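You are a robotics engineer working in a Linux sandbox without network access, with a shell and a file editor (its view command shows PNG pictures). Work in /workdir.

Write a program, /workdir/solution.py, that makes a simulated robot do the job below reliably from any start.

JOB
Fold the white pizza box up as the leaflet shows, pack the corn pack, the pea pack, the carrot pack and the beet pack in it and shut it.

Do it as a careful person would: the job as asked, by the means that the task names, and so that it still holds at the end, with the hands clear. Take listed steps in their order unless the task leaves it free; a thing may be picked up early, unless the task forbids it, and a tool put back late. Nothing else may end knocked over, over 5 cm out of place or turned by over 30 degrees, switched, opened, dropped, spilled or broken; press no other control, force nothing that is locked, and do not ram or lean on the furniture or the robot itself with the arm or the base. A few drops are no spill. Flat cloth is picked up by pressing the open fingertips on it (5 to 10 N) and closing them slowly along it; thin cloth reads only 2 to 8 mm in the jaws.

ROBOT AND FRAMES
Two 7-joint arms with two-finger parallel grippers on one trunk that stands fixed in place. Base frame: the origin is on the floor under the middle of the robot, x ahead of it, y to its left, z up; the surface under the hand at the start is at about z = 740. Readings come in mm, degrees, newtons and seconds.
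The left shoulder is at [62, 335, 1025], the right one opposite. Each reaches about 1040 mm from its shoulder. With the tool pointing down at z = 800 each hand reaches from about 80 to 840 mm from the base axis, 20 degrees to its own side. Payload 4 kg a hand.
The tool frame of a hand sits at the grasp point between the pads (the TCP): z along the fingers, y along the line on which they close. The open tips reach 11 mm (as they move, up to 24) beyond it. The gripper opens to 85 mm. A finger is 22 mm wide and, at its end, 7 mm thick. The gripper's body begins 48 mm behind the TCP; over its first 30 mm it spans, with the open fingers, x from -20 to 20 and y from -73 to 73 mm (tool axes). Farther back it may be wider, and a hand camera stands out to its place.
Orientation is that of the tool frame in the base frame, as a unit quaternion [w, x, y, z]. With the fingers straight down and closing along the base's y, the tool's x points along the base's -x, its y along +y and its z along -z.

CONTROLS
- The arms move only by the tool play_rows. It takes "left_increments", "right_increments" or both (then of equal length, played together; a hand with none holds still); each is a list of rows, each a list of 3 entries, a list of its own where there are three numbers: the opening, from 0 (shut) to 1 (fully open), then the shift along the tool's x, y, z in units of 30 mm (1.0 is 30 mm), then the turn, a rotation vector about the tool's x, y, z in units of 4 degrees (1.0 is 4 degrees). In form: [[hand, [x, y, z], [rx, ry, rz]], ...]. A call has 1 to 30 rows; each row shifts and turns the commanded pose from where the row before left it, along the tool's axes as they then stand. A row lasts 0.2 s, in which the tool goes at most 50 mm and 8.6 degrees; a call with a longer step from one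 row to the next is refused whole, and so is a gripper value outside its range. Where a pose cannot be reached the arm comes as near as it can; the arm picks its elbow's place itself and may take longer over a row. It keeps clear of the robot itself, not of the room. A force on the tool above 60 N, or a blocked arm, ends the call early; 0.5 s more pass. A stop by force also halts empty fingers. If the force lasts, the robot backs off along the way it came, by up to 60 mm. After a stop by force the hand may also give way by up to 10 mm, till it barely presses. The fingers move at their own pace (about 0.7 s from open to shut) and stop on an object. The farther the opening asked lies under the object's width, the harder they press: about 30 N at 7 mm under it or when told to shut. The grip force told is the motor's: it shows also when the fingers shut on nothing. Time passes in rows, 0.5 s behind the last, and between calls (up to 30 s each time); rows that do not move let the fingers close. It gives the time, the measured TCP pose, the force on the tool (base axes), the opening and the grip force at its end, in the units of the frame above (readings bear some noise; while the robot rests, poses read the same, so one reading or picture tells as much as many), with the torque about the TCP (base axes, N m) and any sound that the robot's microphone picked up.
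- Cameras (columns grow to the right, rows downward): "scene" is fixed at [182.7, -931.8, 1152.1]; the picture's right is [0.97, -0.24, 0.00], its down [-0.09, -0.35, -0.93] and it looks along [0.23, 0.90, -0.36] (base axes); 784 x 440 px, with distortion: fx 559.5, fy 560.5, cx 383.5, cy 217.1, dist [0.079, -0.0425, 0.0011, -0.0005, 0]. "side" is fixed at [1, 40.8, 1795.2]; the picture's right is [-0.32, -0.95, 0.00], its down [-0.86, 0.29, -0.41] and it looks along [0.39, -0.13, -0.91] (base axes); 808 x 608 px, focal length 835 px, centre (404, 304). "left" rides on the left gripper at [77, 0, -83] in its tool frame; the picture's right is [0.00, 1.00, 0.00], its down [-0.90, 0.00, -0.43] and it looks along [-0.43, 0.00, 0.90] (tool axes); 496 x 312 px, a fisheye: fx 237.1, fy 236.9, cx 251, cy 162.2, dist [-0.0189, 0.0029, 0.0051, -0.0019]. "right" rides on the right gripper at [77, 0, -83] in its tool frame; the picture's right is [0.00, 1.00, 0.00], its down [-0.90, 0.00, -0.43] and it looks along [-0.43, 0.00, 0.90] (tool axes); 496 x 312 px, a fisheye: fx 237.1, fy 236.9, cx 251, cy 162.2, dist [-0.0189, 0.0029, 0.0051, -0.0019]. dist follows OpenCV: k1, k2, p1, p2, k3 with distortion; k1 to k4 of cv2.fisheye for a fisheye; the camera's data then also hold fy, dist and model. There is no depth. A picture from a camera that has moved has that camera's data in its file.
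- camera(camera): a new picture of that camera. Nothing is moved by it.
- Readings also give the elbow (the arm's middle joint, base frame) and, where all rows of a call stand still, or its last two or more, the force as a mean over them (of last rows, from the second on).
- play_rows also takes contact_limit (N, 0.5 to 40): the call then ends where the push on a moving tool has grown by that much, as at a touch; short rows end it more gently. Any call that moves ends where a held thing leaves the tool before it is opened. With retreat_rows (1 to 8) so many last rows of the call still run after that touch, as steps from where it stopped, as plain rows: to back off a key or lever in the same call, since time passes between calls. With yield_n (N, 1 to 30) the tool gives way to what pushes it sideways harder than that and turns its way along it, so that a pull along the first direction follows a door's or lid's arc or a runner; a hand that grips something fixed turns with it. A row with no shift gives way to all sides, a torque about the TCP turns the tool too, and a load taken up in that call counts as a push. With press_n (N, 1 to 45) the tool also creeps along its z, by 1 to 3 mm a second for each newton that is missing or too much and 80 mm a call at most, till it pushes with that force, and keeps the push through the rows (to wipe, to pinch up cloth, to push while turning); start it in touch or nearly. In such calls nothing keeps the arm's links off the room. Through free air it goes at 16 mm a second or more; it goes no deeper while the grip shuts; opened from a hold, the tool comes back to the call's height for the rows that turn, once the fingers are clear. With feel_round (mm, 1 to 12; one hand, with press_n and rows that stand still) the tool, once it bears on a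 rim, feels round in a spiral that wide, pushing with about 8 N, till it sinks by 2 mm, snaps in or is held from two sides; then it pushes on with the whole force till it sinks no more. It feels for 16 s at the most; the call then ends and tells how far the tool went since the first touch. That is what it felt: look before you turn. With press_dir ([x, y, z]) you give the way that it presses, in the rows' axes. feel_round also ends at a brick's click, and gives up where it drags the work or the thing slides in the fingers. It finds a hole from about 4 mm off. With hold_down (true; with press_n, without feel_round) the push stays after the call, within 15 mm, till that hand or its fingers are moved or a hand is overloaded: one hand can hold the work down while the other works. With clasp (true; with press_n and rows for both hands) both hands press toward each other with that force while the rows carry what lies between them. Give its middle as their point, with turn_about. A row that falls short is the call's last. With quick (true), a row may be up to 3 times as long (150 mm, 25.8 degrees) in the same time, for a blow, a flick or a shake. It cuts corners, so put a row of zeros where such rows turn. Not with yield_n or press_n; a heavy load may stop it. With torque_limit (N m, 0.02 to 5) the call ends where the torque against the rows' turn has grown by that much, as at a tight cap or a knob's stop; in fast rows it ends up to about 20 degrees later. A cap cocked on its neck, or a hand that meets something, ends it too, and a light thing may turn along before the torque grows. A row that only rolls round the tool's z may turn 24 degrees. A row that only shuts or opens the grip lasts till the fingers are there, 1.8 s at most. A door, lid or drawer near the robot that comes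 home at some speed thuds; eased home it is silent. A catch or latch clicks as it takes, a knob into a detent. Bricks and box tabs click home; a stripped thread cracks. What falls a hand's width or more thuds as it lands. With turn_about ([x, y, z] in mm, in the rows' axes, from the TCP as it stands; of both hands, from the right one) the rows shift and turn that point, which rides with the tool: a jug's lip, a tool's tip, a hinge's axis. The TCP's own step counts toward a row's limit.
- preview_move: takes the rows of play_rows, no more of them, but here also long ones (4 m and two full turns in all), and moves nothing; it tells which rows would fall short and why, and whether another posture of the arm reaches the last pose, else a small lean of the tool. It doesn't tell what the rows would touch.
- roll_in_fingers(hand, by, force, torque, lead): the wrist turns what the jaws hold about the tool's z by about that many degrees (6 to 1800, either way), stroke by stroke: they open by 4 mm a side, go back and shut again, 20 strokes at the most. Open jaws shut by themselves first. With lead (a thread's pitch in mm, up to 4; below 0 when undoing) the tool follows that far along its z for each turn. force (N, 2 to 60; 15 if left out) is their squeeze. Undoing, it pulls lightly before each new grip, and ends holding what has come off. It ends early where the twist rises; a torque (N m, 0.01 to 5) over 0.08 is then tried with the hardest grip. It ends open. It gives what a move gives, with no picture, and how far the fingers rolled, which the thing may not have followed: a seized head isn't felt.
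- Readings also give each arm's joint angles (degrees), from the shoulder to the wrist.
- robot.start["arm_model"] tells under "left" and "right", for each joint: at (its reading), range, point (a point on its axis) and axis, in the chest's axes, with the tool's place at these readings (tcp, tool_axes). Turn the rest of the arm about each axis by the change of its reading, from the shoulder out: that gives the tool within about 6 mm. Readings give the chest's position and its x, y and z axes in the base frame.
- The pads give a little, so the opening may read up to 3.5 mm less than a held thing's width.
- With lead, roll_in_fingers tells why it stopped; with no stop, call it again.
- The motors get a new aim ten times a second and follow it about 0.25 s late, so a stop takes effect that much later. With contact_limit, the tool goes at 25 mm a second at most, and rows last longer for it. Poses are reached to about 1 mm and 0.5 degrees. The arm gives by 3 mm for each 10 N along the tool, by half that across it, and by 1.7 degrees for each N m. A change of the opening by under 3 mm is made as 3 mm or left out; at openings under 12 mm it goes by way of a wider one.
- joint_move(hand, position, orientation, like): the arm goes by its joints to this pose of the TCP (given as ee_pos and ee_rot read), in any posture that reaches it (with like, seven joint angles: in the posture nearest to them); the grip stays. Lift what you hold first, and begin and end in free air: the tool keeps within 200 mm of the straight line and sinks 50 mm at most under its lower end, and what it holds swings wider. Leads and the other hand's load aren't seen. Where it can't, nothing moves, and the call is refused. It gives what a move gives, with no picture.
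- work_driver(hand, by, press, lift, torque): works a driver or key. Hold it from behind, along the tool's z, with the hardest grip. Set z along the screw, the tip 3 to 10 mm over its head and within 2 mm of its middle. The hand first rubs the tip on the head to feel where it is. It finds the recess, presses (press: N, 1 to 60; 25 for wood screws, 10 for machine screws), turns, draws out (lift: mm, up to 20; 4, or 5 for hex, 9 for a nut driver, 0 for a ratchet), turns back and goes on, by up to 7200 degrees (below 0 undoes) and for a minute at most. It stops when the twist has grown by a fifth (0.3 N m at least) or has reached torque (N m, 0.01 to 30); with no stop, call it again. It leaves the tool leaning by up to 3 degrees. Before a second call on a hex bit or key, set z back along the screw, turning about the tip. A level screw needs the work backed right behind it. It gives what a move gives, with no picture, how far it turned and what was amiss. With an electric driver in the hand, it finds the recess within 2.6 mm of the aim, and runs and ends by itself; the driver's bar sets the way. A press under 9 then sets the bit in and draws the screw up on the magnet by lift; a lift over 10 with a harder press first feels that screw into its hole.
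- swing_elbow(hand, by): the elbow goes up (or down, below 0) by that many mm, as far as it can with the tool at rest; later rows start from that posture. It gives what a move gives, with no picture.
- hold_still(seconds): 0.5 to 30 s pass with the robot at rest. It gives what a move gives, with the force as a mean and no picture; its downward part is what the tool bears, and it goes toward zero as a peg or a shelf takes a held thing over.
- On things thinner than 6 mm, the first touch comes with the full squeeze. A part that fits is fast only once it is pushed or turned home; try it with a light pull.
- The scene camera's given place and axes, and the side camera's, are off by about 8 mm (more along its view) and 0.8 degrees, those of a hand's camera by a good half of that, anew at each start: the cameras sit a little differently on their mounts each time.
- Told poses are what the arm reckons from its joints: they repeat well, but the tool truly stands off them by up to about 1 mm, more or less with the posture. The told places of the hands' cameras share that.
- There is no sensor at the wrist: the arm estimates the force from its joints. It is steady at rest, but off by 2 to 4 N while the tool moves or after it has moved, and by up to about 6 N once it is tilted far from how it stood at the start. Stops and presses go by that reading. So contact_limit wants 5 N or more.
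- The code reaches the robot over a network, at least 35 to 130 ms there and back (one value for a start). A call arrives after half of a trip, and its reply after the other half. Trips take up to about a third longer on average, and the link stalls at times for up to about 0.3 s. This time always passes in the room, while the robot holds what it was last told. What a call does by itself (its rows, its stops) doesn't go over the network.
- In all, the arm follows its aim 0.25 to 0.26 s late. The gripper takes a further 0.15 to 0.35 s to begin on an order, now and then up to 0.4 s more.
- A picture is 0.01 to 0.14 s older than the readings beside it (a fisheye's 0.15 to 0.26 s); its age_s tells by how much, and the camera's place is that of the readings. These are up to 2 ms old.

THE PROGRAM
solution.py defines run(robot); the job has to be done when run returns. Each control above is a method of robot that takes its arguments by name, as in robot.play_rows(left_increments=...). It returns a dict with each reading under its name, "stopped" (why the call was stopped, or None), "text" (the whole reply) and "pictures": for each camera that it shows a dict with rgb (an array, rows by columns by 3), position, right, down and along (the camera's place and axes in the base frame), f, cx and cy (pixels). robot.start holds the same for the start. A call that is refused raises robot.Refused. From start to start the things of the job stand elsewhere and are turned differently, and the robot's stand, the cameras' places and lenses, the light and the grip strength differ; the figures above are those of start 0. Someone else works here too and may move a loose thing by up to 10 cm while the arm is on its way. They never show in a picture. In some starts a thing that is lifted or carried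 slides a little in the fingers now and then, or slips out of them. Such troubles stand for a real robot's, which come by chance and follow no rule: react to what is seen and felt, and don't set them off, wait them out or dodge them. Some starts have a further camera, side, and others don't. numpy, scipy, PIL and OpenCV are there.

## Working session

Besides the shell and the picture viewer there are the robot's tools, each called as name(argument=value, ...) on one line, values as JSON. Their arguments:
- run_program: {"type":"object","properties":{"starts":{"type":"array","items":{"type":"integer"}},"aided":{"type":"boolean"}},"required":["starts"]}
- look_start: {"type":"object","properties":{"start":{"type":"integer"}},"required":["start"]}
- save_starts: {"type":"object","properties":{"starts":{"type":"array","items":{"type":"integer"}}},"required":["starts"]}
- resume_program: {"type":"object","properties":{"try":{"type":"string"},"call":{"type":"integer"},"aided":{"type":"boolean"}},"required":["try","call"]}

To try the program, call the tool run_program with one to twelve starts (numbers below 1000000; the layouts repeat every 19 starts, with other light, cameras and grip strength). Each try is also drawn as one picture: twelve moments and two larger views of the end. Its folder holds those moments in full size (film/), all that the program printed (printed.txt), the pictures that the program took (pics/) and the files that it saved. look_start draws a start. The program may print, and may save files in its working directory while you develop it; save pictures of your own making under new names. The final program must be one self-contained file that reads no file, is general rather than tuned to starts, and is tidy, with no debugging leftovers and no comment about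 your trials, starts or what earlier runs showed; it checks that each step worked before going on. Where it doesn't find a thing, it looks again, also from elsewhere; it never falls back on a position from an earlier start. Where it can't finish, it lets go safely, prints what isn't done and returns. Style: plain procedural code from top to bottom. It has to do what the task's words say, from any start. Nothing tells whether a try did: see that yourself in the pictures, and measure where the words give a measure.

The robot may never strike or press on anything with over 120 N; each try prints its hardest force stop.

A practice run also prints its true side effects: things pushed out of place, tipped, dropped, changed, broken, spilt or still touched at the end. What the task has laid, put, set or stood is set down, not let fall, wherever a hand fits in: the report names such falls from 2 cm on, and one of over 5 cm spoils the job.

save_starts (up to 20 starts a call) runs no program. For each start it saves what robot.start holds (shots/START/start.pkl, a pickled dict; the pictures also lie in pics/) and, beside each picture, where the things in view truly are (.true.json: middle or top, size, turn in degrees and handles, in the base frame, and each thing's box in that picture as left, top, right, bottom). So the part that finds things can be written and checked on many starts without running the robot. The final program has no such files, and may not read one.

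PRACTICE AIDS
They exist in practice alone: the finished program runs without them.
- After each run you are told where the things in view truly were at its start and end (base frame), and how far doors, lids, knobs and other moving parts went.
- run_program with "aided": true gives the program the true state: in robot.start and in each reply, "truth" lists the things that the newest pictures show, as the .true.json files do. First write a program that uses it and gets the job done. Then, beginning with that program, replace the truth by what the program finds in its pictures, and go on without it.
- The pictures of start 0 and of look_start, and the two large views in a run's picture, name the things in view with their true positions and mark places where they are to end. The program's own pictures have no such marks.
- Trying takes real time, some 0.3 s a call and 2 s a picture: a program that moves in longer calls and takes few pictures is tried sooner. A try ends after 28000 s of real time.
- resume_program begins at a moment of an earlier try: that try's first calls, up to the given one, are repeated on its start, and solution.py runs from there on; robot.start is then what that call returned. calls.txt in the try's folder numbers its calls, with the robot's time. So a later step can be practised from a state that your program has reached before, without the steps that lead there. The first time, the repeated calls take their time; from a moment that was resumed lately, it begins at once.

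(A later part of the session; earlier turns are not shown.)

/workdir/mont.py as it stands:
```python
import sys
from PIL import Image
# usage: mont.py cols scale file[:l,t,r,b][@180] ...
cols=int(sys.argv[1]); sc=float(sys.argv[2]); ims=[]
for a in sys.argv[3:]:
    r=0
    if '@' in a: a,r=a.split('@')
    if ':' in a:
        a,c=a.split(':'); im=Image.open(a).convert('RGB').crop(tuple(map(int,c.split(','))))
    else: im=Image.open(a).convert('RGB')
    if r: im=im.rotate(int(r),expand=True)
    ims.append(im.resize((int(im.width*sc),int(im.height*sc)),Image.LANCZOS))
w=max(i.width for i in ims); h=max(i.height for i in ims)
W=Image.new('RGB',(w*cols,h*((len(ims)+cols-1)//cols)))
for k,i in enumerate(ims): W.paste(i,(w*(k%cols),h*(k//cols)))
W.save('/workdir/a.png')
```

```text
truly, parts that move: white pizza box left side turns from 90 (shut) to 0 (open) degrees: -0 at the start, -0 to 141.6 on the way, 89.7 at the end; white pizza box left back ear turns from 90 (shut) to 0 (open) degrees: 0 at the start, -14.6 to 157.9 on the way, 89.4 at the end; white pizza box left front ear turns from 90 (shut) to 0 (open) degrees: -0 at the start, -14.7 to 155.9 on the way, 89.6 at the end; white pizza box back wall turns from 90 (shut) to 0 (open) degrees: -0 at the start, -0.6 to 90.6 on the way, 87.6 at the end; white pizza box front wall turns from 90 (shut) to 0 (open) degrees: -0 at the start, -0 to 91.7 on the way, 89.4 at the end; white pizza box wall top turns from 90 (shut) to 0 (open) degrees: -0 at the start, -0 to 95.2 on the way, 89.4 at the end; white pizza box inner wall turns from 90 (shut) to 0 (open) degrees: 0 at the start, 0 to 120.6 on the way, 89.8 at the end; white pizza box left lid wing turns from 90 (shut) to 0 (open) degrees: 0 at the start, 0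 to 162.8 on the way, 96.7 at the end
The box is folded, packed and shut.

start 234: the program ran to its end; ended at 868 s after 526 calls; force stops 0; side effects: none; picture: runs/073_start234/film.png
truly, at the start (base frame, mm): white pizza box middle [337.0, -162.0, 741.0], turned 178.0 degrees; corn pack middle [379.0, 330.0, 753.0], turned -159.0 degrees; white pizza box inside top [337.0, -164.0, 743.0], turned 178.0 degrees; pea pack middle [305.0, 305.0, 753.0], turned -164.0 degrees; carrot pack middle [409.0, 239.0, 753.0], turned -166.0 degrees; beet pack middle [335.0, 214.0, 753.0], turned -160.0 degrees; white pizza box left front ear middle [448.0, -54.0, 741.0], turned to -0.0 degrees (shut 90.0, open 0.0); white pizza box wall top middle [343.0, -22.0, 741.0], turned to -0.0 degrees (shut 90.0, open 0.0); white pizza box inner wall middle [344.0, 6.0, 741.0], turned to -0.0 degrees (shut 90.0, open 0.0); white pizza box front wall middle [342.0, -51.0, 741.0], turned to -0.0 degrees (shut 90.0, open 0.0); white pizza box left side middle [444.0, -167.0, 741.0], turned to -0.0 degrees (shut 90.0, open 0.0); box folding leaflet middle [643.0, -182.0, 873.0], turned -85.0 degrees; white pizza box right front ear middle [235.0, -46.0, 741.0], turned to -0.0 degrees (shut 90.0, open 0.0); white pizza box left back ear middle [439.0, -278.0, 741.0], turned to 0.0 degrees (shut 90.0, open 0.0); white pizza box right side middle [230.0, -158.0, 741.0], turned to -0.0 degrees (shut 90.0, open 0.0); white pizza box back wall middle [332.0, -274.0, 741.0], turned to -0.0 degrees (shut 90.0, open 0.0)
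truly, at the end (base frame, mm): white pizza box middle [421.0, -42.0, 741.0], turned -180.0 degrees; corn pack middle [389.0, -76.0, 752.0], turned -89.0 degrees; white pizza box inside top [421.0, -44.0, 743.0], turned -180.0 degrees; pea pack middle [456.0, -76.0, 752.0], turned -89.0 degrees; carrot pack middle [387.0, -12.0, 752.0], turned -89.0 degrees; beet pack middle [456.0, -12.0, 752.0], turned -89.0 degrees; white pizza box wall top middle [420.0, 41.0, 792.0], turned to 87.3 degrees (shut 90.0, open 0.0); white pizza box lid middle [421.0, -49.0, 789.0], turned to 94.3 degrees (shut 90.0, open 0.0); white pizza box inner wall middle [420.0, 38.0, 767.0], turned to 91.9 degrees (shut 90.0, open 0.0); white pizza box front wall middle [420.0, 45.0, 767.0], turned to 89.4 degrees (shut 90.0, open 0.0); white pizza box lid flap middle [420.0, 33.0, 766.0], turned to 85.5 degrees (shut 90.0, open 0.0); white pizza box right front ear middle [368.0, 41.0, 767.0], turned to 89.6 degrees (shut 90.0, open 0.0); white pizza box left front ear middle [473.0, 41.0, 767.0], turned to 89.6 degrees (shut 90.0, open 0.0); white pizza box right lid wing middle [345.0, -47.0, 769.0], turned to 95.6 degrees (shut 90.0, open 0.0); white pizza box right side middle [339.0, -43.0, 767.0], turned to 89.8 degrees (shut 90.0, open 0.0); white pizza box left lid wing middle [495.0, -46.0, 769.0], turned to 97.4 degrees (shut 90.0, open 0.0)
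truly, parts that move: white pizza box left front ear turns from 90 (shut) to 0 (open) degrees: -0 at the start, -13.8 to 154.7 on the way, 89.6 at the end; white pizza box wall top turns from 90 (shut) to 0 (open) degrees: -0 at the start, -0 to 95.3 on the way, 87.3 at the end; white pizza box inner wall turns from 90 (shut) to 0 (open) degrees: -0 at the start, -0 to 121.6 on the way, 91.9 at the end; white pizza box front wall turns from 90 (shut) to 0 (open) degrees: -0 at the start, -0 to 91.7 on the way, 89.4 at the end; white pizza box left side turns from 90 (shut) to 0 (open) degrees: -0 at the start, -0 to 141.2 on the way, 89.7 at the end; white pizza box right front ear turns from 90 (shut) to 0 (open) degrees: -0 at the start, -14.4 to 156.5 on the way, 89.6 at the end; white pizza box left back ear turns from 90 (shut) to 0 (open) degrees: 0 at the start, -13.8 to 157.5 on the way, 89.4 at the end; white pizza box right side turns from 90 (shut) to 0 (open) degrees: -0 at the start, -0 to 141.5 on the way, 89.8 at the end
The box is folded, packed and shut.

start 235: the program ran to its end; ended at 853 s after 525 calls; force stops 0; side effects: none; picture: runs/073_start235/film.png
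truly, at the start (base frame, mm): white pizza box middle [341.0, -147.0, 741.0], turned -180.0 degrees; corn pack middle [390.0, 159.0, 753.0], turned 71.0 degrees; white pizza box inside top [341.0, -149.0, 743.0], turned -180.0 degrees; pea pack middle [419.0, 232.0, 753.0], turned 66.0 degrees; carrot pack middle [301.0, 195.0, 753.0], turned 64.0 degrees; beet pack middle [330.0, 267.0, 753.0], turned 70.0 degrees; white pizza box front wall middle [341.0, -36.0, 741.0], turned to -0.0 degrees (shut 90.0, open 0.0); white pizza box wall top middle [341.0, -7.0, 741.0], turned to -0.0 degrees (shut 90.0, open 0.0); white pizza box inner wall middle [341.0, 21.0, 741.0], turned to 0.0 degrees (shut 90.0, open 0.0); white pizza box left front ear middle [447.0, -35.0, 741.0], turned to -0.0 degrees (shut 90.0, open 0.0); white pizza box left side middle [448.0, -147.0, 741.0], turned to -0.0 degrees (shut 90.0, open 0.0); white pizza box right front ear middle [234.0, -35.0, 741.0], turned to -0.0 degrees (shut 90.0, open 0.0); white pizza box right side middle [234.0, -148.0, 741.0], turned to -0.0 degrees (shut 90.0, open 0.0); pack tray middle [360.0, 213.0, 745.0], turned 68.0 degrees; white pizza box back wall middle [341.0, -259.0, 741.0], turned to -0.0 degrees (shut 90.0, open 0.0); white pizza box left back ear middle [448.0, -258.0, 741.0], turned to 0.0 degrees (shut 90.0, open 0.0)
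truly, at the end (base frame, mm): white pizza box middle [421.0, -38.0, 741.0], turned 180.0 degrees; corn pack middle [386.0, -71.0, 752.0], turned 90.0 degrees; white pizza box inside top [421.0, -40.0, 743.0], turned 180.0 degrees; pea pack middle [454.0, -71.0, 752.0], turned 90.0 degrees; carrot pack middle [387.0, -8.0, 752.0], turned 89.0 degrees; beet pack middle [453.0, -8.0, 752.0], turned 92.0 degrees; white pizza box wall top middle [422.0, 45.0, 792.0], turned to 88.3 degrees (shut 90.0, open 0.0); white pizza box lid middle [421.0, -45.0, 789.0], turned to 94.2 degrees (shut 90.0, open 0.0); white pizza box inner wall middle [422.0, 42.0, 767.0], turned to 90.9 degrees (shut 90.0, open 0.0); white pizza box front wall middle [422.0, 49.0, 767.0], turned to 89.4 degrees (shut 90.0, open 0.0); white pizza box lid flap middle [422.0, 37.0, 766.0], turned to 85.5 degrees (shut 90.0, open 0.0); white pizza box right front ear middle [369.0, 46.0, 767.0], turned to 89.6 degrees (shut 90.0, open 0.0); white pizza box right lid wing middle [346.0, -42.0, 769.0], turned to 95.3 degrees (shut 90.0, open 0.0); white pizza box right side middle [340.0, -38.0, 767.0], turned to 89.8 degrees (shut 90.0, open 0.0); white pizza box left lid wing middle [496.0, -43.0, 770.0], turned to 97.7 degrees (shut 90.0, open 0.0); white pizza box left side middle [503.0, -38.0, 767.0], turned to 89.8 degrees (shut 90.0, open 0.0)
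truly, parts that move: white pizza box front wall turns from 90 (shut) to 0 (open) degrees: -0 at the start, -0 to 91.1 on the way, 89.4 at the end; white pizza box wall top turns from 90 (shut) to 0 (open) degrees: -0 at the start, -0 to 95.3 on the way, 88.3 at the end; white pizza box inner wall turns from 90 (shut) to 0 (open) degrees: 0 at the start, 0 to 119.6 on the way, 90.9 at the end; white pizza box left front ear turns from 90 (shut) to 0 (open) degrees: -0 at the start, -19.2 to 157 on the way, 89.6 at the end; white pizza box left side turns from 90 (shut) to 0 (open) degrees: -0 at the start, -0 to 143 on the way, 89.8 at the end; white pizza box right front ear turns from 90 (shut) to 0 (open) degrees: -0 at the start, -14.9 to 156.9 on the way, 89.6 at the end; white pizza box right side turns from 90 (shut) to 0 (open) degrees: -0 at the start, -0 to 141.7 on the way, 89.8 at the end; white pizza box back wall turns from 90 (shut) to 0 (open) degrees: -0 at the start, -0.8 to 90.6 on the way, 87.6 at the end
The box is folded, packed and shut.

start 236: the program ran to its end; ended at 1114 s after 643 calls; force stops 0; side effects: none; picture: runs/073_start236/film.png
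truly, at the start (base frame, mm): white pizza box middle [462.0, -112.0, 741.0], turned 147.0 degrees; corn pack middle [445.0, 175.0, 753.0], turned 7.0 degrees; white pizza box inside top [461.0, -113.0, 743.0], turned 147.0 degrees; pea pack middle [523.0, 181.0, 753.0], turned 2.0 degrees; carrot pack middle [438.0, 271.0, 753.0], turned 0.0 degrees; beet pack middle [516.0, 277.0, 753.0], turned 6.0 degrees; white pizza box front wall middle [522.0, -18.0, 741.0], turned to -0.0 degrees (shut 90.0, open 0.0); white pizza box right side middle [372.0, -54.0, 741.0], turned to 0.0 degrees (shut 90.0, open 0.0); white pizza box right front ear middle [433.0, 41.0, 741.0], turned to -0.0 degrees (shut 90.0, open 0.0); white pizza box wall top middle [538.0, 6.0, 741.0], turned to -0.0 degrees (shut 90.0, open 0.0); pack tray middle [480.0, 226.0, 745.0], turned 4.0 degrees; white pizza box inner wall middle [553.0, 30.0, 741.0], turned to 0.0 degrees (shut 90.0, open 0.0); white pizza box left side middle [551.0, -169.0, 741.0], turned to -0.0 degrees (shut 90.0, open 0.0); white pizza box left front ear middle [612.0, -75.0, 741.0], turned to -0.0 degrees (shut 90.0, open 0.0); white pizza box back wall middle [401.0, -205.0, 741.0], turned to -0.0 degrees (shut 90.0, open 0.0); white pizza box right back ear middle [312.0, -147.0, 741.0], turned to 0.0 degrees (shut 90.0, open 0.0)
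truly, at the end (base frame, mm): white pizza box middle [420.0, -43.0, 741.0], turned 180.0 degrees; corn pack middle [384.0, -77.0, 752.0], turned 90.0 degrees; white pizza box inside top [420.0, -44.0, 743.0], turned 180.0 degrees; pea pack middle [453.0, -74.0, 752.0], turned 90.0 degrees; carrot pack middle [385.0, -13.0, 752.0], turned 90.0 degrees; beet pack middle [516.0, 277.0, 753.0], turned 6.0 degrees; white pizza box lid flap middle [419.0, -289.0, 901.0], turned to 54.9 degrees (shut 90.0, open 0.0); white pizza box right lid wing middle [345.0, -219.0, 844.0], turned to 96.5 degrees (shut 90.0, open 0.0); white pizza box lid middle [419.0, -229.0, 827.0], turned to -0.2 degrees (shut 90.0, open 0.0); white pizza box left lid wing middle [494.0, -219.0, 844.0], turned to 97.0 degrees (shut 90.0, open 0.0); pack tray middle [480.0, 226.0, 745.0], turned 4.0 degrees; white pizza box back wall middle [420.0, -148.0, 758.0], turned to 40.8 degrees (shut 90.0, open 0.0); white pizza box wall top middle [420.0, 41.0, 792.0], turned to 87.6 degrees (shut 90.0, open 0.0); white pizza box left front ear middle [472.0, 40.0, 767.0], turned to 89.6 degrees (shut 90.0, open 0.0); white pizza box right back ear middle [366.0, -126.0, 767.0], turned to 88.8 degrees (shut 90.0, open 0.0); white pizza box left back ear middle [473.0, -127.0, 767.0], turned to 88.4 degrees (shut 90.0, open 0.0)
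truly, parts that move: white pizza box front wall turns from 90 (shut) to 0 (open) degrees: -0 at the start, -0 to 91.5 on the way, 89.4 at the end; white pizza box right side turns from 90 (shut) to 0 (open) degrees: 0 at the start, 0 to 142.2 on the way, 89.8 at the end; white pizza box right front ear turns from 90 (shut) to 0 (open) degrees: -0 at the start, -16.9 to 158.1 on the way, 89.6 at the end; white pizza box wall top turns from 90 (shut) to 0 (open) degrees: -0 at the start, -0 to 95.3 on the way, 87.6 at the end; white pizza box inner wall turns from 90 (shut) to 0 (open) degrees: 0 at the start, 0 to 120.8 on the way, 91.6 at the end; white pizza box left side turns from 90 (shut) to 0 (open) degrees: -0 at the start, -0 to 141.3 on the way, 89.8 at the end; white pizza box left front ear turns from 90 (shut) to 0 (open) degrees: -0 at the start, -14.1 to 155.9 on the way, 89.6 at the end; white pizza box back wall turns from 90 (shut) to 0 (open) degrees: -0 at the start, -1.8 to 90.5 on the way, 40.8 at the end
Setback: the beet pack is not to be found
Setback: the beet pack is not to be found
Setback: the beet pack is not to be found
Setback: the beet pack is not to be found
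Giving up: it went wrong again and again. Not done: pack the beet pack, make sure that all packs are in, shut the lid

start 237: the program ran to its end; ended at 909 s after 525 calls; force stops 0; side effects: none; picture: runs/073_start237/film.png
truly, at the start (base frame, mm): white pizza box middle [350.0, -94.0, 741.0], turned -165.0 degrees; corn pack middle [276.0, 314.0, 753.0], turned -86.0 degrees; white pizza box inside top [351.0, -96.0, 743.0], turned -165.0 degrees; pea pack middle [277.0, 236.0, 753.0], turned -91.0 degrees; carrot pack middle [372.0, 315.0, 753.0], turned -93.0 degrees; beet pack middle [373.0, 237.0, 753.0], turned -87.0 degrees; white pizza box front wall middle [321.0, 14.0, 741.0], turned to -0.0 degrees (shut 90.0, open 0.0); white pizza box left front ear middle [424.0, 42.0, 741.0], turned to -0.0 degrees (shut 90.0, open 0.0); white pizza box wall top middle [314.0, 41.0, 741.0], turned to -0.0 degrees (shut 90.0, open 0.0); white pizza box inner wall middle [306.0, 68.0, 741.0], turned to 0.0 degrees (shut 90.0, open 0.0); white pizza box left side middle [453.0, -66.0, 741.0], turned to -0.0 degrees (shut 90.0, open 0.0); white pizza box right front ear middle [218.0, -13.0, 741.0], turned to -0.0 degrees (shut 90.0, open 0.0); white pizza box right side middle [247.0, -122.0, 741.0], turned to -0.0 degrees (shut 90.0, open 0.0); white pizza box back wall middle [380.0, -202.0, 741.0], turned to -0.0 degrees (shut 90.0, open 0.0); box folding leaflet middle [660.0, -98.0, 873.0], turned -79.0 degrees; white pizza box left back ear middle [482.0, -174.0, 741.0], turned to 0.0 degrees (shut 90.0, open 0.0)
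truly, at the end (base frame, mm): white pizza box middle [424.0, -39.0, 741.0], turned 180.0 degrees; corn pack middle [393.0, -73.0, 752.0], turned -90.0 degrees; white pizza box inside top [424.0, -41.0, 743.0], turned 180.0 degrees; pea pack middle [460.0, -74.0, 752.0], turned -90.0 degrees; carrot pack middle [393.0, -9.0, 752.0], turned -91.0 degrees; beet pack middle [461.0, -9.0, 752.0], turned -91.0 degrees; white pizza box wall top middle [424.0, 44.0, 792.0], turned to 89.5 degrees (shut 90.0, open 0.0); white pizza box lid middle [424.0, -46.0, 789.0], turned to 94.1 degrees (shut 90.0, open 0.0); white pizza box inner wall middle [424.0, 41.0, 767.0], turned to 89.7 degrees (shut 90.0, open 0.0); white pizza box front wall middle [424.0, 48.0, 767.0], turned to 89.4 degrees (shut 90.0, open 0.0); white pizza box lid flap middle [424.0, 36.0, 766.0], turned to 85.6 degrees (shut 90.0, open 0.0); white pizza box right front ear middle [372.0, 45.0, 767.0], turned to 89.6 degrees (shut 90.0, open 0.0); white pizza box left front ear middle [477.0, 44.0, 767.0], turned to 89.6 degrees (shut 90.0, open 0.0); white pizza box right lid wing middle [349.0, -43.0, 770.0], turned to 94.7 degrees (shut 90.0, open 0.0); white pizza box right side middle [342.0, -39.0, 767.0], turned to 89.7 degrees (shut 90.0, open 0.0); white pizza box left lid wing middle [499.0, -44.0, 770.0], turned to 96.6 degrees (shut 90.0, open 0.0)
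truly, parts that move: white pizza box front wall turns from 90 (shut) to 0 (open) degrees: -0 at the start, -0 to 91.5 on the way, 89.4 at the end; white pizza box left front ear turns from 90 (shut) to 0 (open) degrees: -0 at the start, -14.8 to 156.3 on the way, 89.6 at the end; white pizza box wall top turns from 90 (shut) to 0 (open) degrees: -0 at the start, -0 to 95.3 on the way, 89.5 at the end; white pizza box inner wall turns from 90 (shut) to 0 (open) degrees: 0 at the start, 0 to 120.4 on the way, 89.7 at the end; white pizza box left side turns from 90 (shut) to 0 (open) degrees: -0 at the start, -0 to 141.7 on the way, 89.7 at the end; white pizza box right front ear turns from 90 (shut) to 0 (open) degrees: -0 at the start, -14.7 to 156.9 on the way, 89.6 at the end; white pizza box right side turns from 90 (shut) to 0 (open) degrees: -0 at the start, -0 to 141.6 on the way, 89.7 at the end; white pizza box back wall turns from 90 (shut) to 0 (open) degrees: -0 at the start, -0 to 90.6 on the way, 87.6 at the end
The box is folded, packed and shut.

start 238: the program ran to its end; ended at 885 s after 527 calls; force stops 0; side effects: none; picture: runs/073_start238/film.png
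truly, at the start (base frame, mm): white pizza box middle [355.0, -150.0, 741.0], turned -177.0 degrees; corn pack middle [320.0, 143.0, 753.0], turned -2.0 degrees; white pizza box inside top [355.0, -152.0, 743.0], turned -177.0 degrees; pea pack middle [398.0, 136.0, 753.0], turned -7.0 degrees; carrot pack middle [329.0, 238.0, 753.0], turned -9.0 degrees; beet pack middle [407.0, 231.0, 753.0], turned -3.0 degrees; white pizza box left side middle [462.0, -145.0, 741.0], turned to -0.0 degrees (shut 90.0, open 0.0); white pizza box left front ear middle [456.0, -32.0, 741.0], turned to -0.0 degrees (shut 90.0, open 0.0); white pizza box front wall middle [349.0, -39.0, 741.0], turned to -0.0 degrees (shut 90.0, open 0.0); white pizza box wall top middle [348.0, -10.0, 741.0], turned to -0.0 degrees (shut 90.0, open 0.0); white pizza box inner wall middle [347.0, 18.0, 741.0], turned to -0.0 degrees (shut 90.0, open 0.0); white pizza box left back ear middle [467.0, -256.0, 741.0], turned to 0.0 degrees (shut 90.0, open 0.0); box folding leaflet middle [694.0, -229.0, 873.0], turned -84.0 degrees; white pizza box back wall middle [361.0, -262.0, 741.0], turned to -0.0 degrees (shut 90.0, open 0.0); white pizza box right side middle [249.0, -156.0, 741.0], turned to -0.0 degrees (shut 90.0, open 0.0); white pizza box right front ear middle [243.0, -43.0, 741.0], turned to -0.0 degrees (shut 90.0, open 0.0)
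truly, at the end (base frame, mm): white pizza box middle [420.0, -43.0, 741.0], turned 179.0 degrees; corn pack middle [388.0, -77.0, 752.0], turned -90.0 degrees; white pizza box inside top [420.0, -44.0, 743.0], turned 179.0 degrees; pea pack middle [457.0, -78.0, 752.0], turned -90.0 degrees; carrot pack middle [388.0, -13.0, 752.0], turned -92.0 degrees; beet pack middle [455.0, -13.0, 752.0], turned -91.0 degrees; white pizza box wall top middle [421.0, 41.0, 792.0], turned to 89.0 degrees (shut 90.0, open 0.0); white pizza box lid middle [420.0, -50.0, 789.0], turned to 94.1 degrees (shut 90.0, open 0.0); white pizza box inner wall middle [421.0, 37.0, 767.0], turned to 90.2 degrees (shut 90.0, open 0.0); white pizza box front wall middle [421.0, 44.0, 767.0], turned to 89.4 degrees (shut 90.0, open 0.0); white pizza box lid flap middle [421.0, 33.0, 766.0], turned to 85.7 degrees (shut 90.0, open 0.0); white pizza box right front ear middle [369.0, 41.0, 767.0], turned to 89.6 degrees (shut 90.0, open 0.0); white pizza box left front ear middle [474.0, 40.0, 767.0], turned to 89.6 degrees (shut 90.0, open 0.0); white pizza box right lid wing middle [345.0, -46.0, 770.0], turned to 95.5 degrees (shut 90.0, open 0.0); white pizza box right side middle [339.0, -42.0, 767.0], turned to 89.8 degrees (shut 90.0, open 0.0); white pizza box left lid wing middle [495.0, -48.0, 770.0], turned to 96.3 degrees (shut 90.0, open 0.0)
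truly, parts that move: white pizza box left side turns from 90 (shut) to 0 (open) degrees: -0 at the start, -0 to 140.7 on the way, 89.8 at the end; white pizza box left front ear turns from 90 (shut) to 0 (open) degrees: -0 at the start, -12.7 to 156.6 on the way, 89.6 at the end; white pizza box front wall turns from 90 (shut) to 0 (open) degrees: -0 at the start, -0 to 91.7 on the way, 89.4 at the end; white pizza box wall top turns from 90 (shut) to 0 (open) degrees: -0 at the start, -0 to 95.3 on the way, 89 at the end; white pizza box inner wall turns from 90 (shut) to 0 (open) degrees: -0 at the start, -0 to 122 on the way, 90.2 at the end; white pizza box left back ear turns from 90 (shut) to 0 (open) degrees: 0 at the start, -12.7 to 158 on the way, 89.4 at the end; white pizza box back wall turns from 90 (shut) to 0 (open) degrees: -0 at the start, -0.9 to 90.6 on the way, 87.6 at the end; white pizza box right side turns from 90 (shut) to 0 (open) degrees: -0 at the start, -0 to 141.3 on the way, 89.8 at the end
The box is folded, packed and shut.

start 239: the program ran to its end; ended at 854 s after 512 calls; force stops 0; side effects: none; picture: runs/073_start239/film.png
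truly, at the start (base frame, mm): white pizza box middle [415.0, -205.0, 741.0], turned 161.0 degrees; corn pack middle [314.0, 223.0, 753.0], turned -106.0 degrees; white pizza box inside top [414.0, -207.0, 743.0], turned 161.0 degrees; pea pack middle [289.0, 149.0, 753.0], turned -111.0 degrees; carrot pack middle [405.0, 193.0, 753.0], turned -113.0 degrees; beet pack middle [380.0, 119.0, 753.0], turned -107.0 degrees; box folding leaflet middle [686.0, -164.0, 873.0], turned -96.0 degrees; white pizza box left side middle [516.0, -240.0, 741.0], turned to -0.0 degrees (shut 90.0, open 0.0); white pizza box left front ear middle [552.0, -133.0, 741.0], turned to -0.0 degrees (shut 90.0, open 0.0); white pizza box front wall middle [451.0, -99.0, 741.0], turned to -0.0 degrees (shut 90.0, open 0.0); white pizza box wall top middle [460.0, -73.0, 741.0], turned to -0.0 degrees (shut 90.0, open 0.0); white pizza box left back ear middle [480.0, -345.0, 741.0], turned to 0.0 degrees (shut 90.0, open 0.0); white pizza box inner wall middle [469.0, -46.0, 741.0], turned to 0.0 degrees (shut 90.0, open 0.0); pack tray middle [347.0, 171.0, 745.0], turned -109.0 degrees; white pizza box back wall middle [379.0, -311.0, 741.0], turned to -0.0 degrees (shut 90.0, open 0.0); white pizza box right side middle [314.0, -171.0, 741.0], turned to -0.0 degrees (shut 90.0, open 0.0)
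truly, at the end (base frame, mm): white pizza box middle [420.0, -41.0, 741.0], turned 179.0 degrees; corn pack middle [388.0, -73.0, 752.0], turned -90.0 degrees; white pizza box inside top [420.0, -43.0, 743.0], turned 179.0 degrees; pea pack middle [455.0, -76.0, 752.0], turned -89.0 degrees; carrot pack middle [387.0, -10.0, 752.0], turned -89.0 degrees; beet pack middle [456.0, -13.0, 752.0], turned -91.0 degrees; white pizza box wall top middle [421.0, 43.0, 792.0], turned to 89.5 degrees (shut 90.0, open 0.0); white pizza box lid middle [420.0, -48.0, 789.0], turned to 93.9 degrees (shut 90.0, open 0.0); white pizza box inner wall middle [421.0, 39.0, 767.0], turned to 89.7 degrees (shut 90.0, open 0.0); white pizza box front wall middle [421.0, 46.0, 767.0], turned to 89.4 degrees (shut 90.0, open 0.0); white pizza box lid flap middle [421.0, 34.0, 767.0], turned to 85.8 degrees (shut 90.0, open 0.0); white pizza box right front ear middle [368.0, 43.0, 767.0], turned to 89.6 degrees (shut 90.0, open 0.0); white pizza box left front ear middle [473.0, 42.0, 767.0], turned to 89.6 degrees (shut 90.0, open 0.0); white pizza box right lid wing middle [345.0, -44.0, 770.0], turned to 95.8 degrees (shut 90.0, open 0.0); white pizza box right side middle [338.0, -40.0, 767.0], turned to 89.7 degrees (shut 90.0, open 0.0); white pizza box left lid wing middle [494.0, -46.0, 770.0], turned to 96.8 degrees (shut 90.0, open 0.0)
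truly, parts that move: white pizza box left side turns from 90 (shut) to 0 (open) degrees: -0 at the start, -0 to 141.5 on the way, 89.8 at the end; white pizza box left front ear turns from 90 (shut) to 0 (open) degrees: -0 at the start, -14.4 to 155.3 on the way, 89.6 at the end; white pizza box front wall turns from 90 (shut) to 0 (open) degrees: -0 at the start, -0 to 91.7 on the way, 89.4 at the end; white pizza box wall top turns from 90 (shut) to 0 (open) degrees: -0 at the start, -0 to 95.3 on the way, 89.5 at the end; white pizza box left back ear turns from 90 (shut) to 0 (open) degrees: 0 at the start, -14.4 to 157.4 on the way, 89.4 at the end; white pizza box inner wall turns from 90 (shut) to 0 (open) degrees: 0 at the start, 0 to 121 on the way, 89.7 at the end; white pizza box back wall turns from 90 (shut) to 0 (open) degrees: -0 at the start, -1.5 to 90.6 on the way, 87.6 at the end; white pizza box right side turns from 90 (shut) to 0 (open) degrees: -0 at the start, -0 to 140.7 on the way, 89.7 at the end
The box is folded, packed and shut.

start 240: the program ran to its end; ended at 896 s after 547 calls; force stops 0; side effects: none; picture: runs/073_start240/film.png
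truly, at the start (base frame, mm): white pizza box middle [334.0, -168.0, 741.0], turned -173.0 degrees; corn pack middle [443.0, 222.0, 753.0], turned 154.0 degrees; white pizza box inside top [334.0, -170.0, 743.0], turned -173.0 degrees; pea pack middle [375.0, 259.0, 753.0], turned 149.0 degrees; carrot pack middle [397.0, 137.0, 753.0], turned 147.0 degrees; beet pack middle [329.0, 175.0, 753.0], turned 153.0 degrees; pack tray middle [386.0, 198.0, 745.0], turned 151.0 degrees; white pizza box left front ear middle [427.0, -44.0, 741.0], turned to -0.0 degrees (shut 90.0, open 0.0); white pizza box left side middle [440.0, -156.0, 741.0], turned to -0.0 degrees (shut 90.0, open 0.0); white pizza box front wall middle [321.0, -57.0, 741.0], turned to -0.0 degrees (shut 90.0, open 0.0); white pizza box wall top middle [318.0, -29.0, 741.0], turned to -0.0 degrees (shut 90.0, open 0.0); white pizza box inner wall middle [314.0, -1.0, 741.0], turned to 0.0 degrees (shut 90.0, open 0.0); white pizza box left back ear middle [452.0, -267.0, 741.0], turned to 0.0 degrees (shut 90.0, open 0.0); box folding leaflet middle [729.0, -208.0, 873.0], turned -89.0 degrees; white pizza box back wall middle [346.0, -279.0, 741.0], turned to -0.0 degrees (shut 90.0, open 0.0); white pizza box right front ear middle [215.0, -69.0, 741.0], turned to -0.0 degrees (shut 90.0, open 0.0)
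truly, at the end (base frame, mm): white pizza box middle [423.0, -43.0, 741.0], turned 179.0 degrees; corn pack middle [389.0, -77.0, 752.0], turned 89.0 degrees; white pizza box inside top [423.0, -45.0, 743.0], turned 179.0 degrees; pea pack middle [455.0, -78.0, 752.0], turned 89.0 degrees; carrot pack middle [389.0, -14.0, 752.0], turned 89.0 degrees; beet pack middle [456.0, -14.0, 752.0], turned 88.0 degrees; white pizza box wall top middle [424.0, 41.0, 792.0], turned to 89.8 degrees (shut 90.0, open 0.0); white pizza box lid middle [422.0, -50.0, 789.0], turned to 94.1 degrees (shut 90.0, open 0.0); white pizza box inner wall middle [424.0, 37.0, 767.0], turned to 89.4 degrees (shut 90.0, open 0.0); white pizza box front wall middle [424.0, 44.0, 767.0], turned to 89.4 degrees (shut 90.0, open 0.0); white pizza box lid flap middle [424.0, 32.0, 766.0], turned to 85.7 degrees (shut 90.0, open 0.0); white pizza box right front ear middle [371.0, 41.0, 767.0], turned to 89.6 degrees (shut 90.0, open 0.0); white pizza box left front ear middle [476.0, 40.0, 767.0], turned to 89.6 degrees (shut 90.0, open 0.0); white pizza box right lid wing middle [347.0, -46.0, 770.0], turned to 94.5 degrees (shut 90.0, open 0.0); white pizza box right side middle [341.0, -42.0, 767.0], turned to 89.7 degrees (shut 90.0, open 0.0); white pizza box left lid wing middle [497.0, -48.0, 770.0], turned to 96.4 degrees (shut 90.0, open 0.0)
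truly, parts that move: white pizza box left front ear turns from 90 (shut) to 0 (open) degrees: -0 at the start, -13.2 to 156 on the way, 89.6 at the end; white pizza box left side turns from 90 (shut) to 0 (open) degrees: -0 at the start, -0 to 140.9 on the way, 89.7 at the end; white pizza box front wall turns from 90 (shut) to 0 (open) degrees: -0 at the start, -0 to 91.8 on the way, 89.4 at the end; white pizza box wall top turns from 90 (shut) to 0 (open) degrees: -0 at the start, -0 to 95.2 on the way, 89.8 at the end; white pizza box inner wall turns from 90 (shut) to 0 (open) degrees: 0 at the start, 0 to 120.5 on the way, 89.4 at the end; white pizza box left back ear turns from 90 (shut) to 0 (open) degrees: 0 at the start, -13.1 to 157.4 on the way, 89.4 at the end; white pizza box back wall turns from 90 (shut) to 0 (open) degrees: -0 at the start, -0.9 to 90.6 on the way, 87.6 at the end; white pizza box right front ear turns from 90 (shut) to 0 (open) degrees: -0 at the start, -13.4 to 157.4 on the way, 89.6 at the end
The box is folded, packed and shut.

start 241: the program ran to its end; ended at 891 s after 524 calls; force stops 0; side effects: none; picture: runs/073_start241/film.png
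truly, at the start (base frame, mm): white pizza box middle [343.0, -165.0, 741.0], turned 176.0 degrees; corn pack middle [417.0, 166.0, 753.0], turned 75.0 degrees; white pizza box inside top [343.0, -167.0, 743.0], turned 176.0 degrees; pea pack middle [441.0, 240.0, 753.0], turned 70.0 degrees; carrot pack middle [325.0, 196.0, 753.0], turned 68.0 degrees; beet pack middle [350.0, 270.0, 753.0], turned 74.0 degrees; pack tray middle [383.0, 218.0, 745.0], turned 72.0 degrees; white pizza box left side middle [449.0, -172.0, 741.0], turned to -0.0 degrees (shut 90.0, open 0.0); white pizza box left front ear middle [457.0, -60.0, 741.0], turned to -0.0 degrees (shut 90.0, open 0.0); white pizza box front wall middle [351.0, -53.0, 741.0], turned to -0.0 degrees (shut 90.0, open 0.0); box folding leaflet middle [669.0, -239.0, 873.0], turned -107.0 degrees; white pizza box wall top middle [352.0, -25.0, 741.0], turned to -0.0 degrees (shut 90.0, open 0.0); white pizza box inner wall middle [354.0, 3.0, 741.0], turned to 0.0 degrees (shut 90.0, open 0.0); white pizza box left back ear middle [441.0, -283.0, 741.0], turned to 0.0 degrees (shut 90.0, open 0.0); white pizza box back wall middle [335.0, -276.0, 741.0], turned to -0.0 degrees (shut 90.0, open 0.0); white pizza box right side middle [236.0, -157.0, 741.0], turned to -0.0 degrees (shut 90.0, open 0.0)
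truly, at the end (base frame, mm): white pizza box middle [421.0, -41.0, 741.0], turned -179.0 degrees; corn pack middle [385.0, -75.0, 752.0], turned 91.0 degrees; white pizza box inside top [421.0, -42.0, 743.0], turned -179.0 degrees; pea pack middle [454.0, -74.0, 752.0], turned 92.0 degrees; carrot pack middle [386.0, -11.0, 752.0], turned 92.0 degrees; beet pack middle [455.0, -10.0, 752.0], turned 92.0 degrees; white pizza box wall top middle [420.0, 43.0, 792.0], turned to 88.2 degrees (shut 90.0, open 0.0); white pizza box lid middle [421.0, -48.0, 789.0], turned to 93.9 degrees (shut 90.0, open 0.0); white pizza box inner wall middle [420.0, 39.0, 767.0], turned to 91.0 degrees (shut 90.0, open 0.0); white pizza box lid flap middle [420.0, 35.0, 767.0], turned to 85.9 degrees (shut 90.0, open 0.0); white pizza box front wall middle [420.0, 46.0, 767.0], turned to 89.4 degrees (shut 90.0, open 0.0); white pizza box right front ear middle [368.0, 42.0, 767.0], turned to 89.6 degrees (shut 90.0, open 0.0); white pizza box left front ear middle [473.0, 43.0, 767.0], turned to 89.6 degrees (shut 90.0, open 0.0); white pizza box right lid wing middle [346.0, -46.0, 770.0], turned to 95.0 degrees (shut 90.0, open 0.0); white pizza box right side middle [340.0, -41.0, 767.0], turned to 89.8 degrees (shut 90.0, open 0.0); white pizza box left lid wing middle [496.0, -44.0, 770.0], turned to 95.8 degrees (shut 90.0, open 0.0)
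truly, parts that move: white pizza box left side turns from 90 (shut) to 0 (open) degrees: -0 at the start, -0 to 141.3 on the way, 89.7 at the end; white pizza box left front ear turns from 90 (shut) to 0 (open) degrees: -0 at the start, -14.1 to 156.2 on the way, 89.6 at the end; white pizza box front wall turns from 90 (shut) to 0 (open) degrees: -0 at the start, -0 to 91.6 on the way, 89.4 at the end; white pizza box wall top turns from 90 (shut) to 0 (open) degrees: -0 at the start, -0 to 95.3 on the way, 88.2 at the end; white pizza box inner wall turns from 90 (shut) to 0 (open) degrees: 0 at the start, 0 to 121.4 on the way, 91 at the end; white pizza box left back ear turns from 90 (shut) to 0 (open) degrees: 0 at the start, -14.1 to 156.7 on the way, 89.4 at the end; white pizza box back wall turns from 90 (shut) to 0 (open) degrees: -0 at the start, -1.2 to 90.5 on the way, 87.6 at the end; white pizza box right side turns from 90 (shut) to 0 (open) degrees: -0 at the start, -0 to 142 on the way, 89.8 at the end
The box is folded, packed and shut.

start 242: the program ran to its end; ended at 881 s after 524 calls; force stops 0; side effects: none; picture: runs/073_start242/film.png
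truly, at the start (base frame, mm): white pizza box middle [483.0, -72.0, 741.0], turned 180.0 degrees; corn pack middle [463.0, 331.0, 753.0], turned -167.0 degrees; white pizza box inside top [483.0, -74.0, 743.0], turned 180.0 degrees; pea pack middle [386.0, 318.0, 753.0], turned -172.0 degrees; carrot pack middle [478.0, 237.0, 753.0], turned -174.0 degrees; beet pack middle [401.0, 224.0, 753.0], turned -168.0 degrees; white pizza box front wall middle [483.0, 40.0, 741.0], turned to -0.0 degrees (shut 90.0, open 0.0); pack tray middle [432.0, 278.0, 745.0], turned -170.0 degrees; white pizza box wall top middle [483.0, 68.0, 741.0], turned to -0.0 degrees (shut 90.0, open 0.0); white pizza box right side middle [376.0, -72.0, 741.0], turned to -0.0 degrees (shut 90.0, open 0.0); white pizza box right front ear middle [376.0, 40.0, 741.0], turned to -0.0 degrees (shut 90.0, open 0.0); white pizza box inner wall middle [483.0, 96.0, 741.0], turned to 0.0 degrees (shut 90.0, open 0.0); white pizza box left side middle [589.0, -72.0, 741.0], turned to -0.0 degrees (shut 90.0, open 0.0); white pizza box left front ear middle [589.0, 40.0, 741.0], turned to -0.0 degrees (shut 90.0, open 0.0); white pizza box back wall middle [483.0, -184.0, 741.0], turned to -0.0 degrees (shut 90.0, open 0.0); white pizza box right back ear middle [376.0, -183.0, 741.0], turned to 0.0 degrees (shut 90.0, open 0.0)
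truly, at the end (base frame, mm): white pizza box middle [422.0, -42.0, 741.0], turned -180.0 degrees; corn pack middle [390.0, -77.0, 752.0], turned -88.0 degrees; white pizza box inside top [422.0, -44.0, 743.0], turned -180.0 degrees; pea pack middle [457.0, -75.0, 752.0], turned -90.0 degrees; carrot pack middle [390.0, -13.0, 752.0], turned -89.0 degrees; beet pack middle [456.0, -12.0, 752.0], turned -89.0 degrees; white pizza box wall top middle [421.0, 41.0, 792.0], turned to 87.7 degrees (shut 90.0, open 0.0); white pizza box lid middle [422.0, -49.0, 789.0], turned to 94.0 degrees (shut 90.0, open 0.0); white pizza box inner wall middle [421.0, 37.0, 767.0], turned to 91.4 degrees (shut 90.0, open 0.0); white pizza box front wall middle [421.0, 44.0, 767.0], turned to 89.4 degrees (shut 90.0, open 0.0); white pizza box lid flap middle [421.0, 33.0, 766.0], turned to 85.7 degrees (shut 90.0, open 0.0); white pizza box right front ear middle [369.0, 41.0, 767.0], turned to 89.6 degrees (shut 90.0, open 0.0); white pizza box left front ear middle [473.0, 41.0, 767.0], turned to 89.6 degrees (shut 90.0, open 0.0); white pizza box right lid wing middle [347.0, -47.0, 770.0], turned to 96.5 degrees (shut 90.0, open 0.0); white pizza box right side middle [340.0, -43.0, 767.0], turned to 89.8 degrees (shut 90.0, open 0.0); white pizza box left lid wing middle [496.0, -46.0, 770.0], turned to 97.1 degrees (shut 90.0, open 0.0)
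truly, parts that move: white pizza box front wall turns from 90 (shut) to 0 (open) degrees: -0 at the start, -0 to 91.4 on the way, 89.4 at the end; white pizza box wall top turns from 90 (shut) to 0 (open) degrees: -0 at the start, -0 to 95.3 on the way, 87.7 at the end; white pizza box right side turns from 90 (shut) to 0 (open) degrees: -0 at the start, -0 to 142.3 on the way, 89.8 at the end; white pizza box right front ear turns from 90 (shut) to 0 (open) degrees: -0 at the start, -17.2 to 157.9 on the way, 89.6 at the end; white pizza box inner wall turns from 90 (shut) to 0 (open) degrees: 0 at the start, 0 to 120.8 on the way, 91.4 at the end; white pizza box left side turns from 90 (shut) to 0 (open) degrees: -0 at the start, -0 to 141.5 on the way, 89.7 at the end; white pizza box left front ear turns from 90 (shut) to 0 (open) degrees: -0 at the start, -14.5 to 156.2 on the way, 89.6 at the end; white pizza box back wall turns from 90 (shut) to 0 (open) degrees: -0 at the start, -1.8 to 90.6 on the way, 87.6 at the end
The box is folded, packed and shut.
```

```bash
cd /workdir; ls runs/073_start236/pics/*.png | xargs -n1 basename | sort -n | tail -100 | sed 's/.png//; s/_left/L/; s/_right/R/; s/_scene/S/' | tr '\n' ' '
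```

```text
421L 422R 423S 429L 430R 431S 439L 440R 441S 448L 449R 450S 452L 453R 454S 465L 466R 467S 475L 476R 477S 479L 480R 481S 488L 489R 490S 492L 493R 494S 508L 509R 510S 512L 514L 519L 520R 521S 526L 528L 530L 535L 536R 537S 542L 544L 546L 551L 552R 553S 558L 560L 562L 564L 566L 568L 570L 572L 575L 577L 579L 587L 588R 589S 591L 593L 595L 597L 599L 601L 603L 605L 607L 609L 618L 619R 620S 622L 624L 626L 628L 630L 632L 634L 636L 638L 640L 649L 650R 651S 653L 655L 657L 659L 661L 663L 665L 667L 669L 671L 
```

```bash
cd /workdir && p=runs/073_start236/pics; python3 mont.py 3 1 $p/{560,562,564,566,568,570,572,575,577}_left.png
```

```text
(no output)
```

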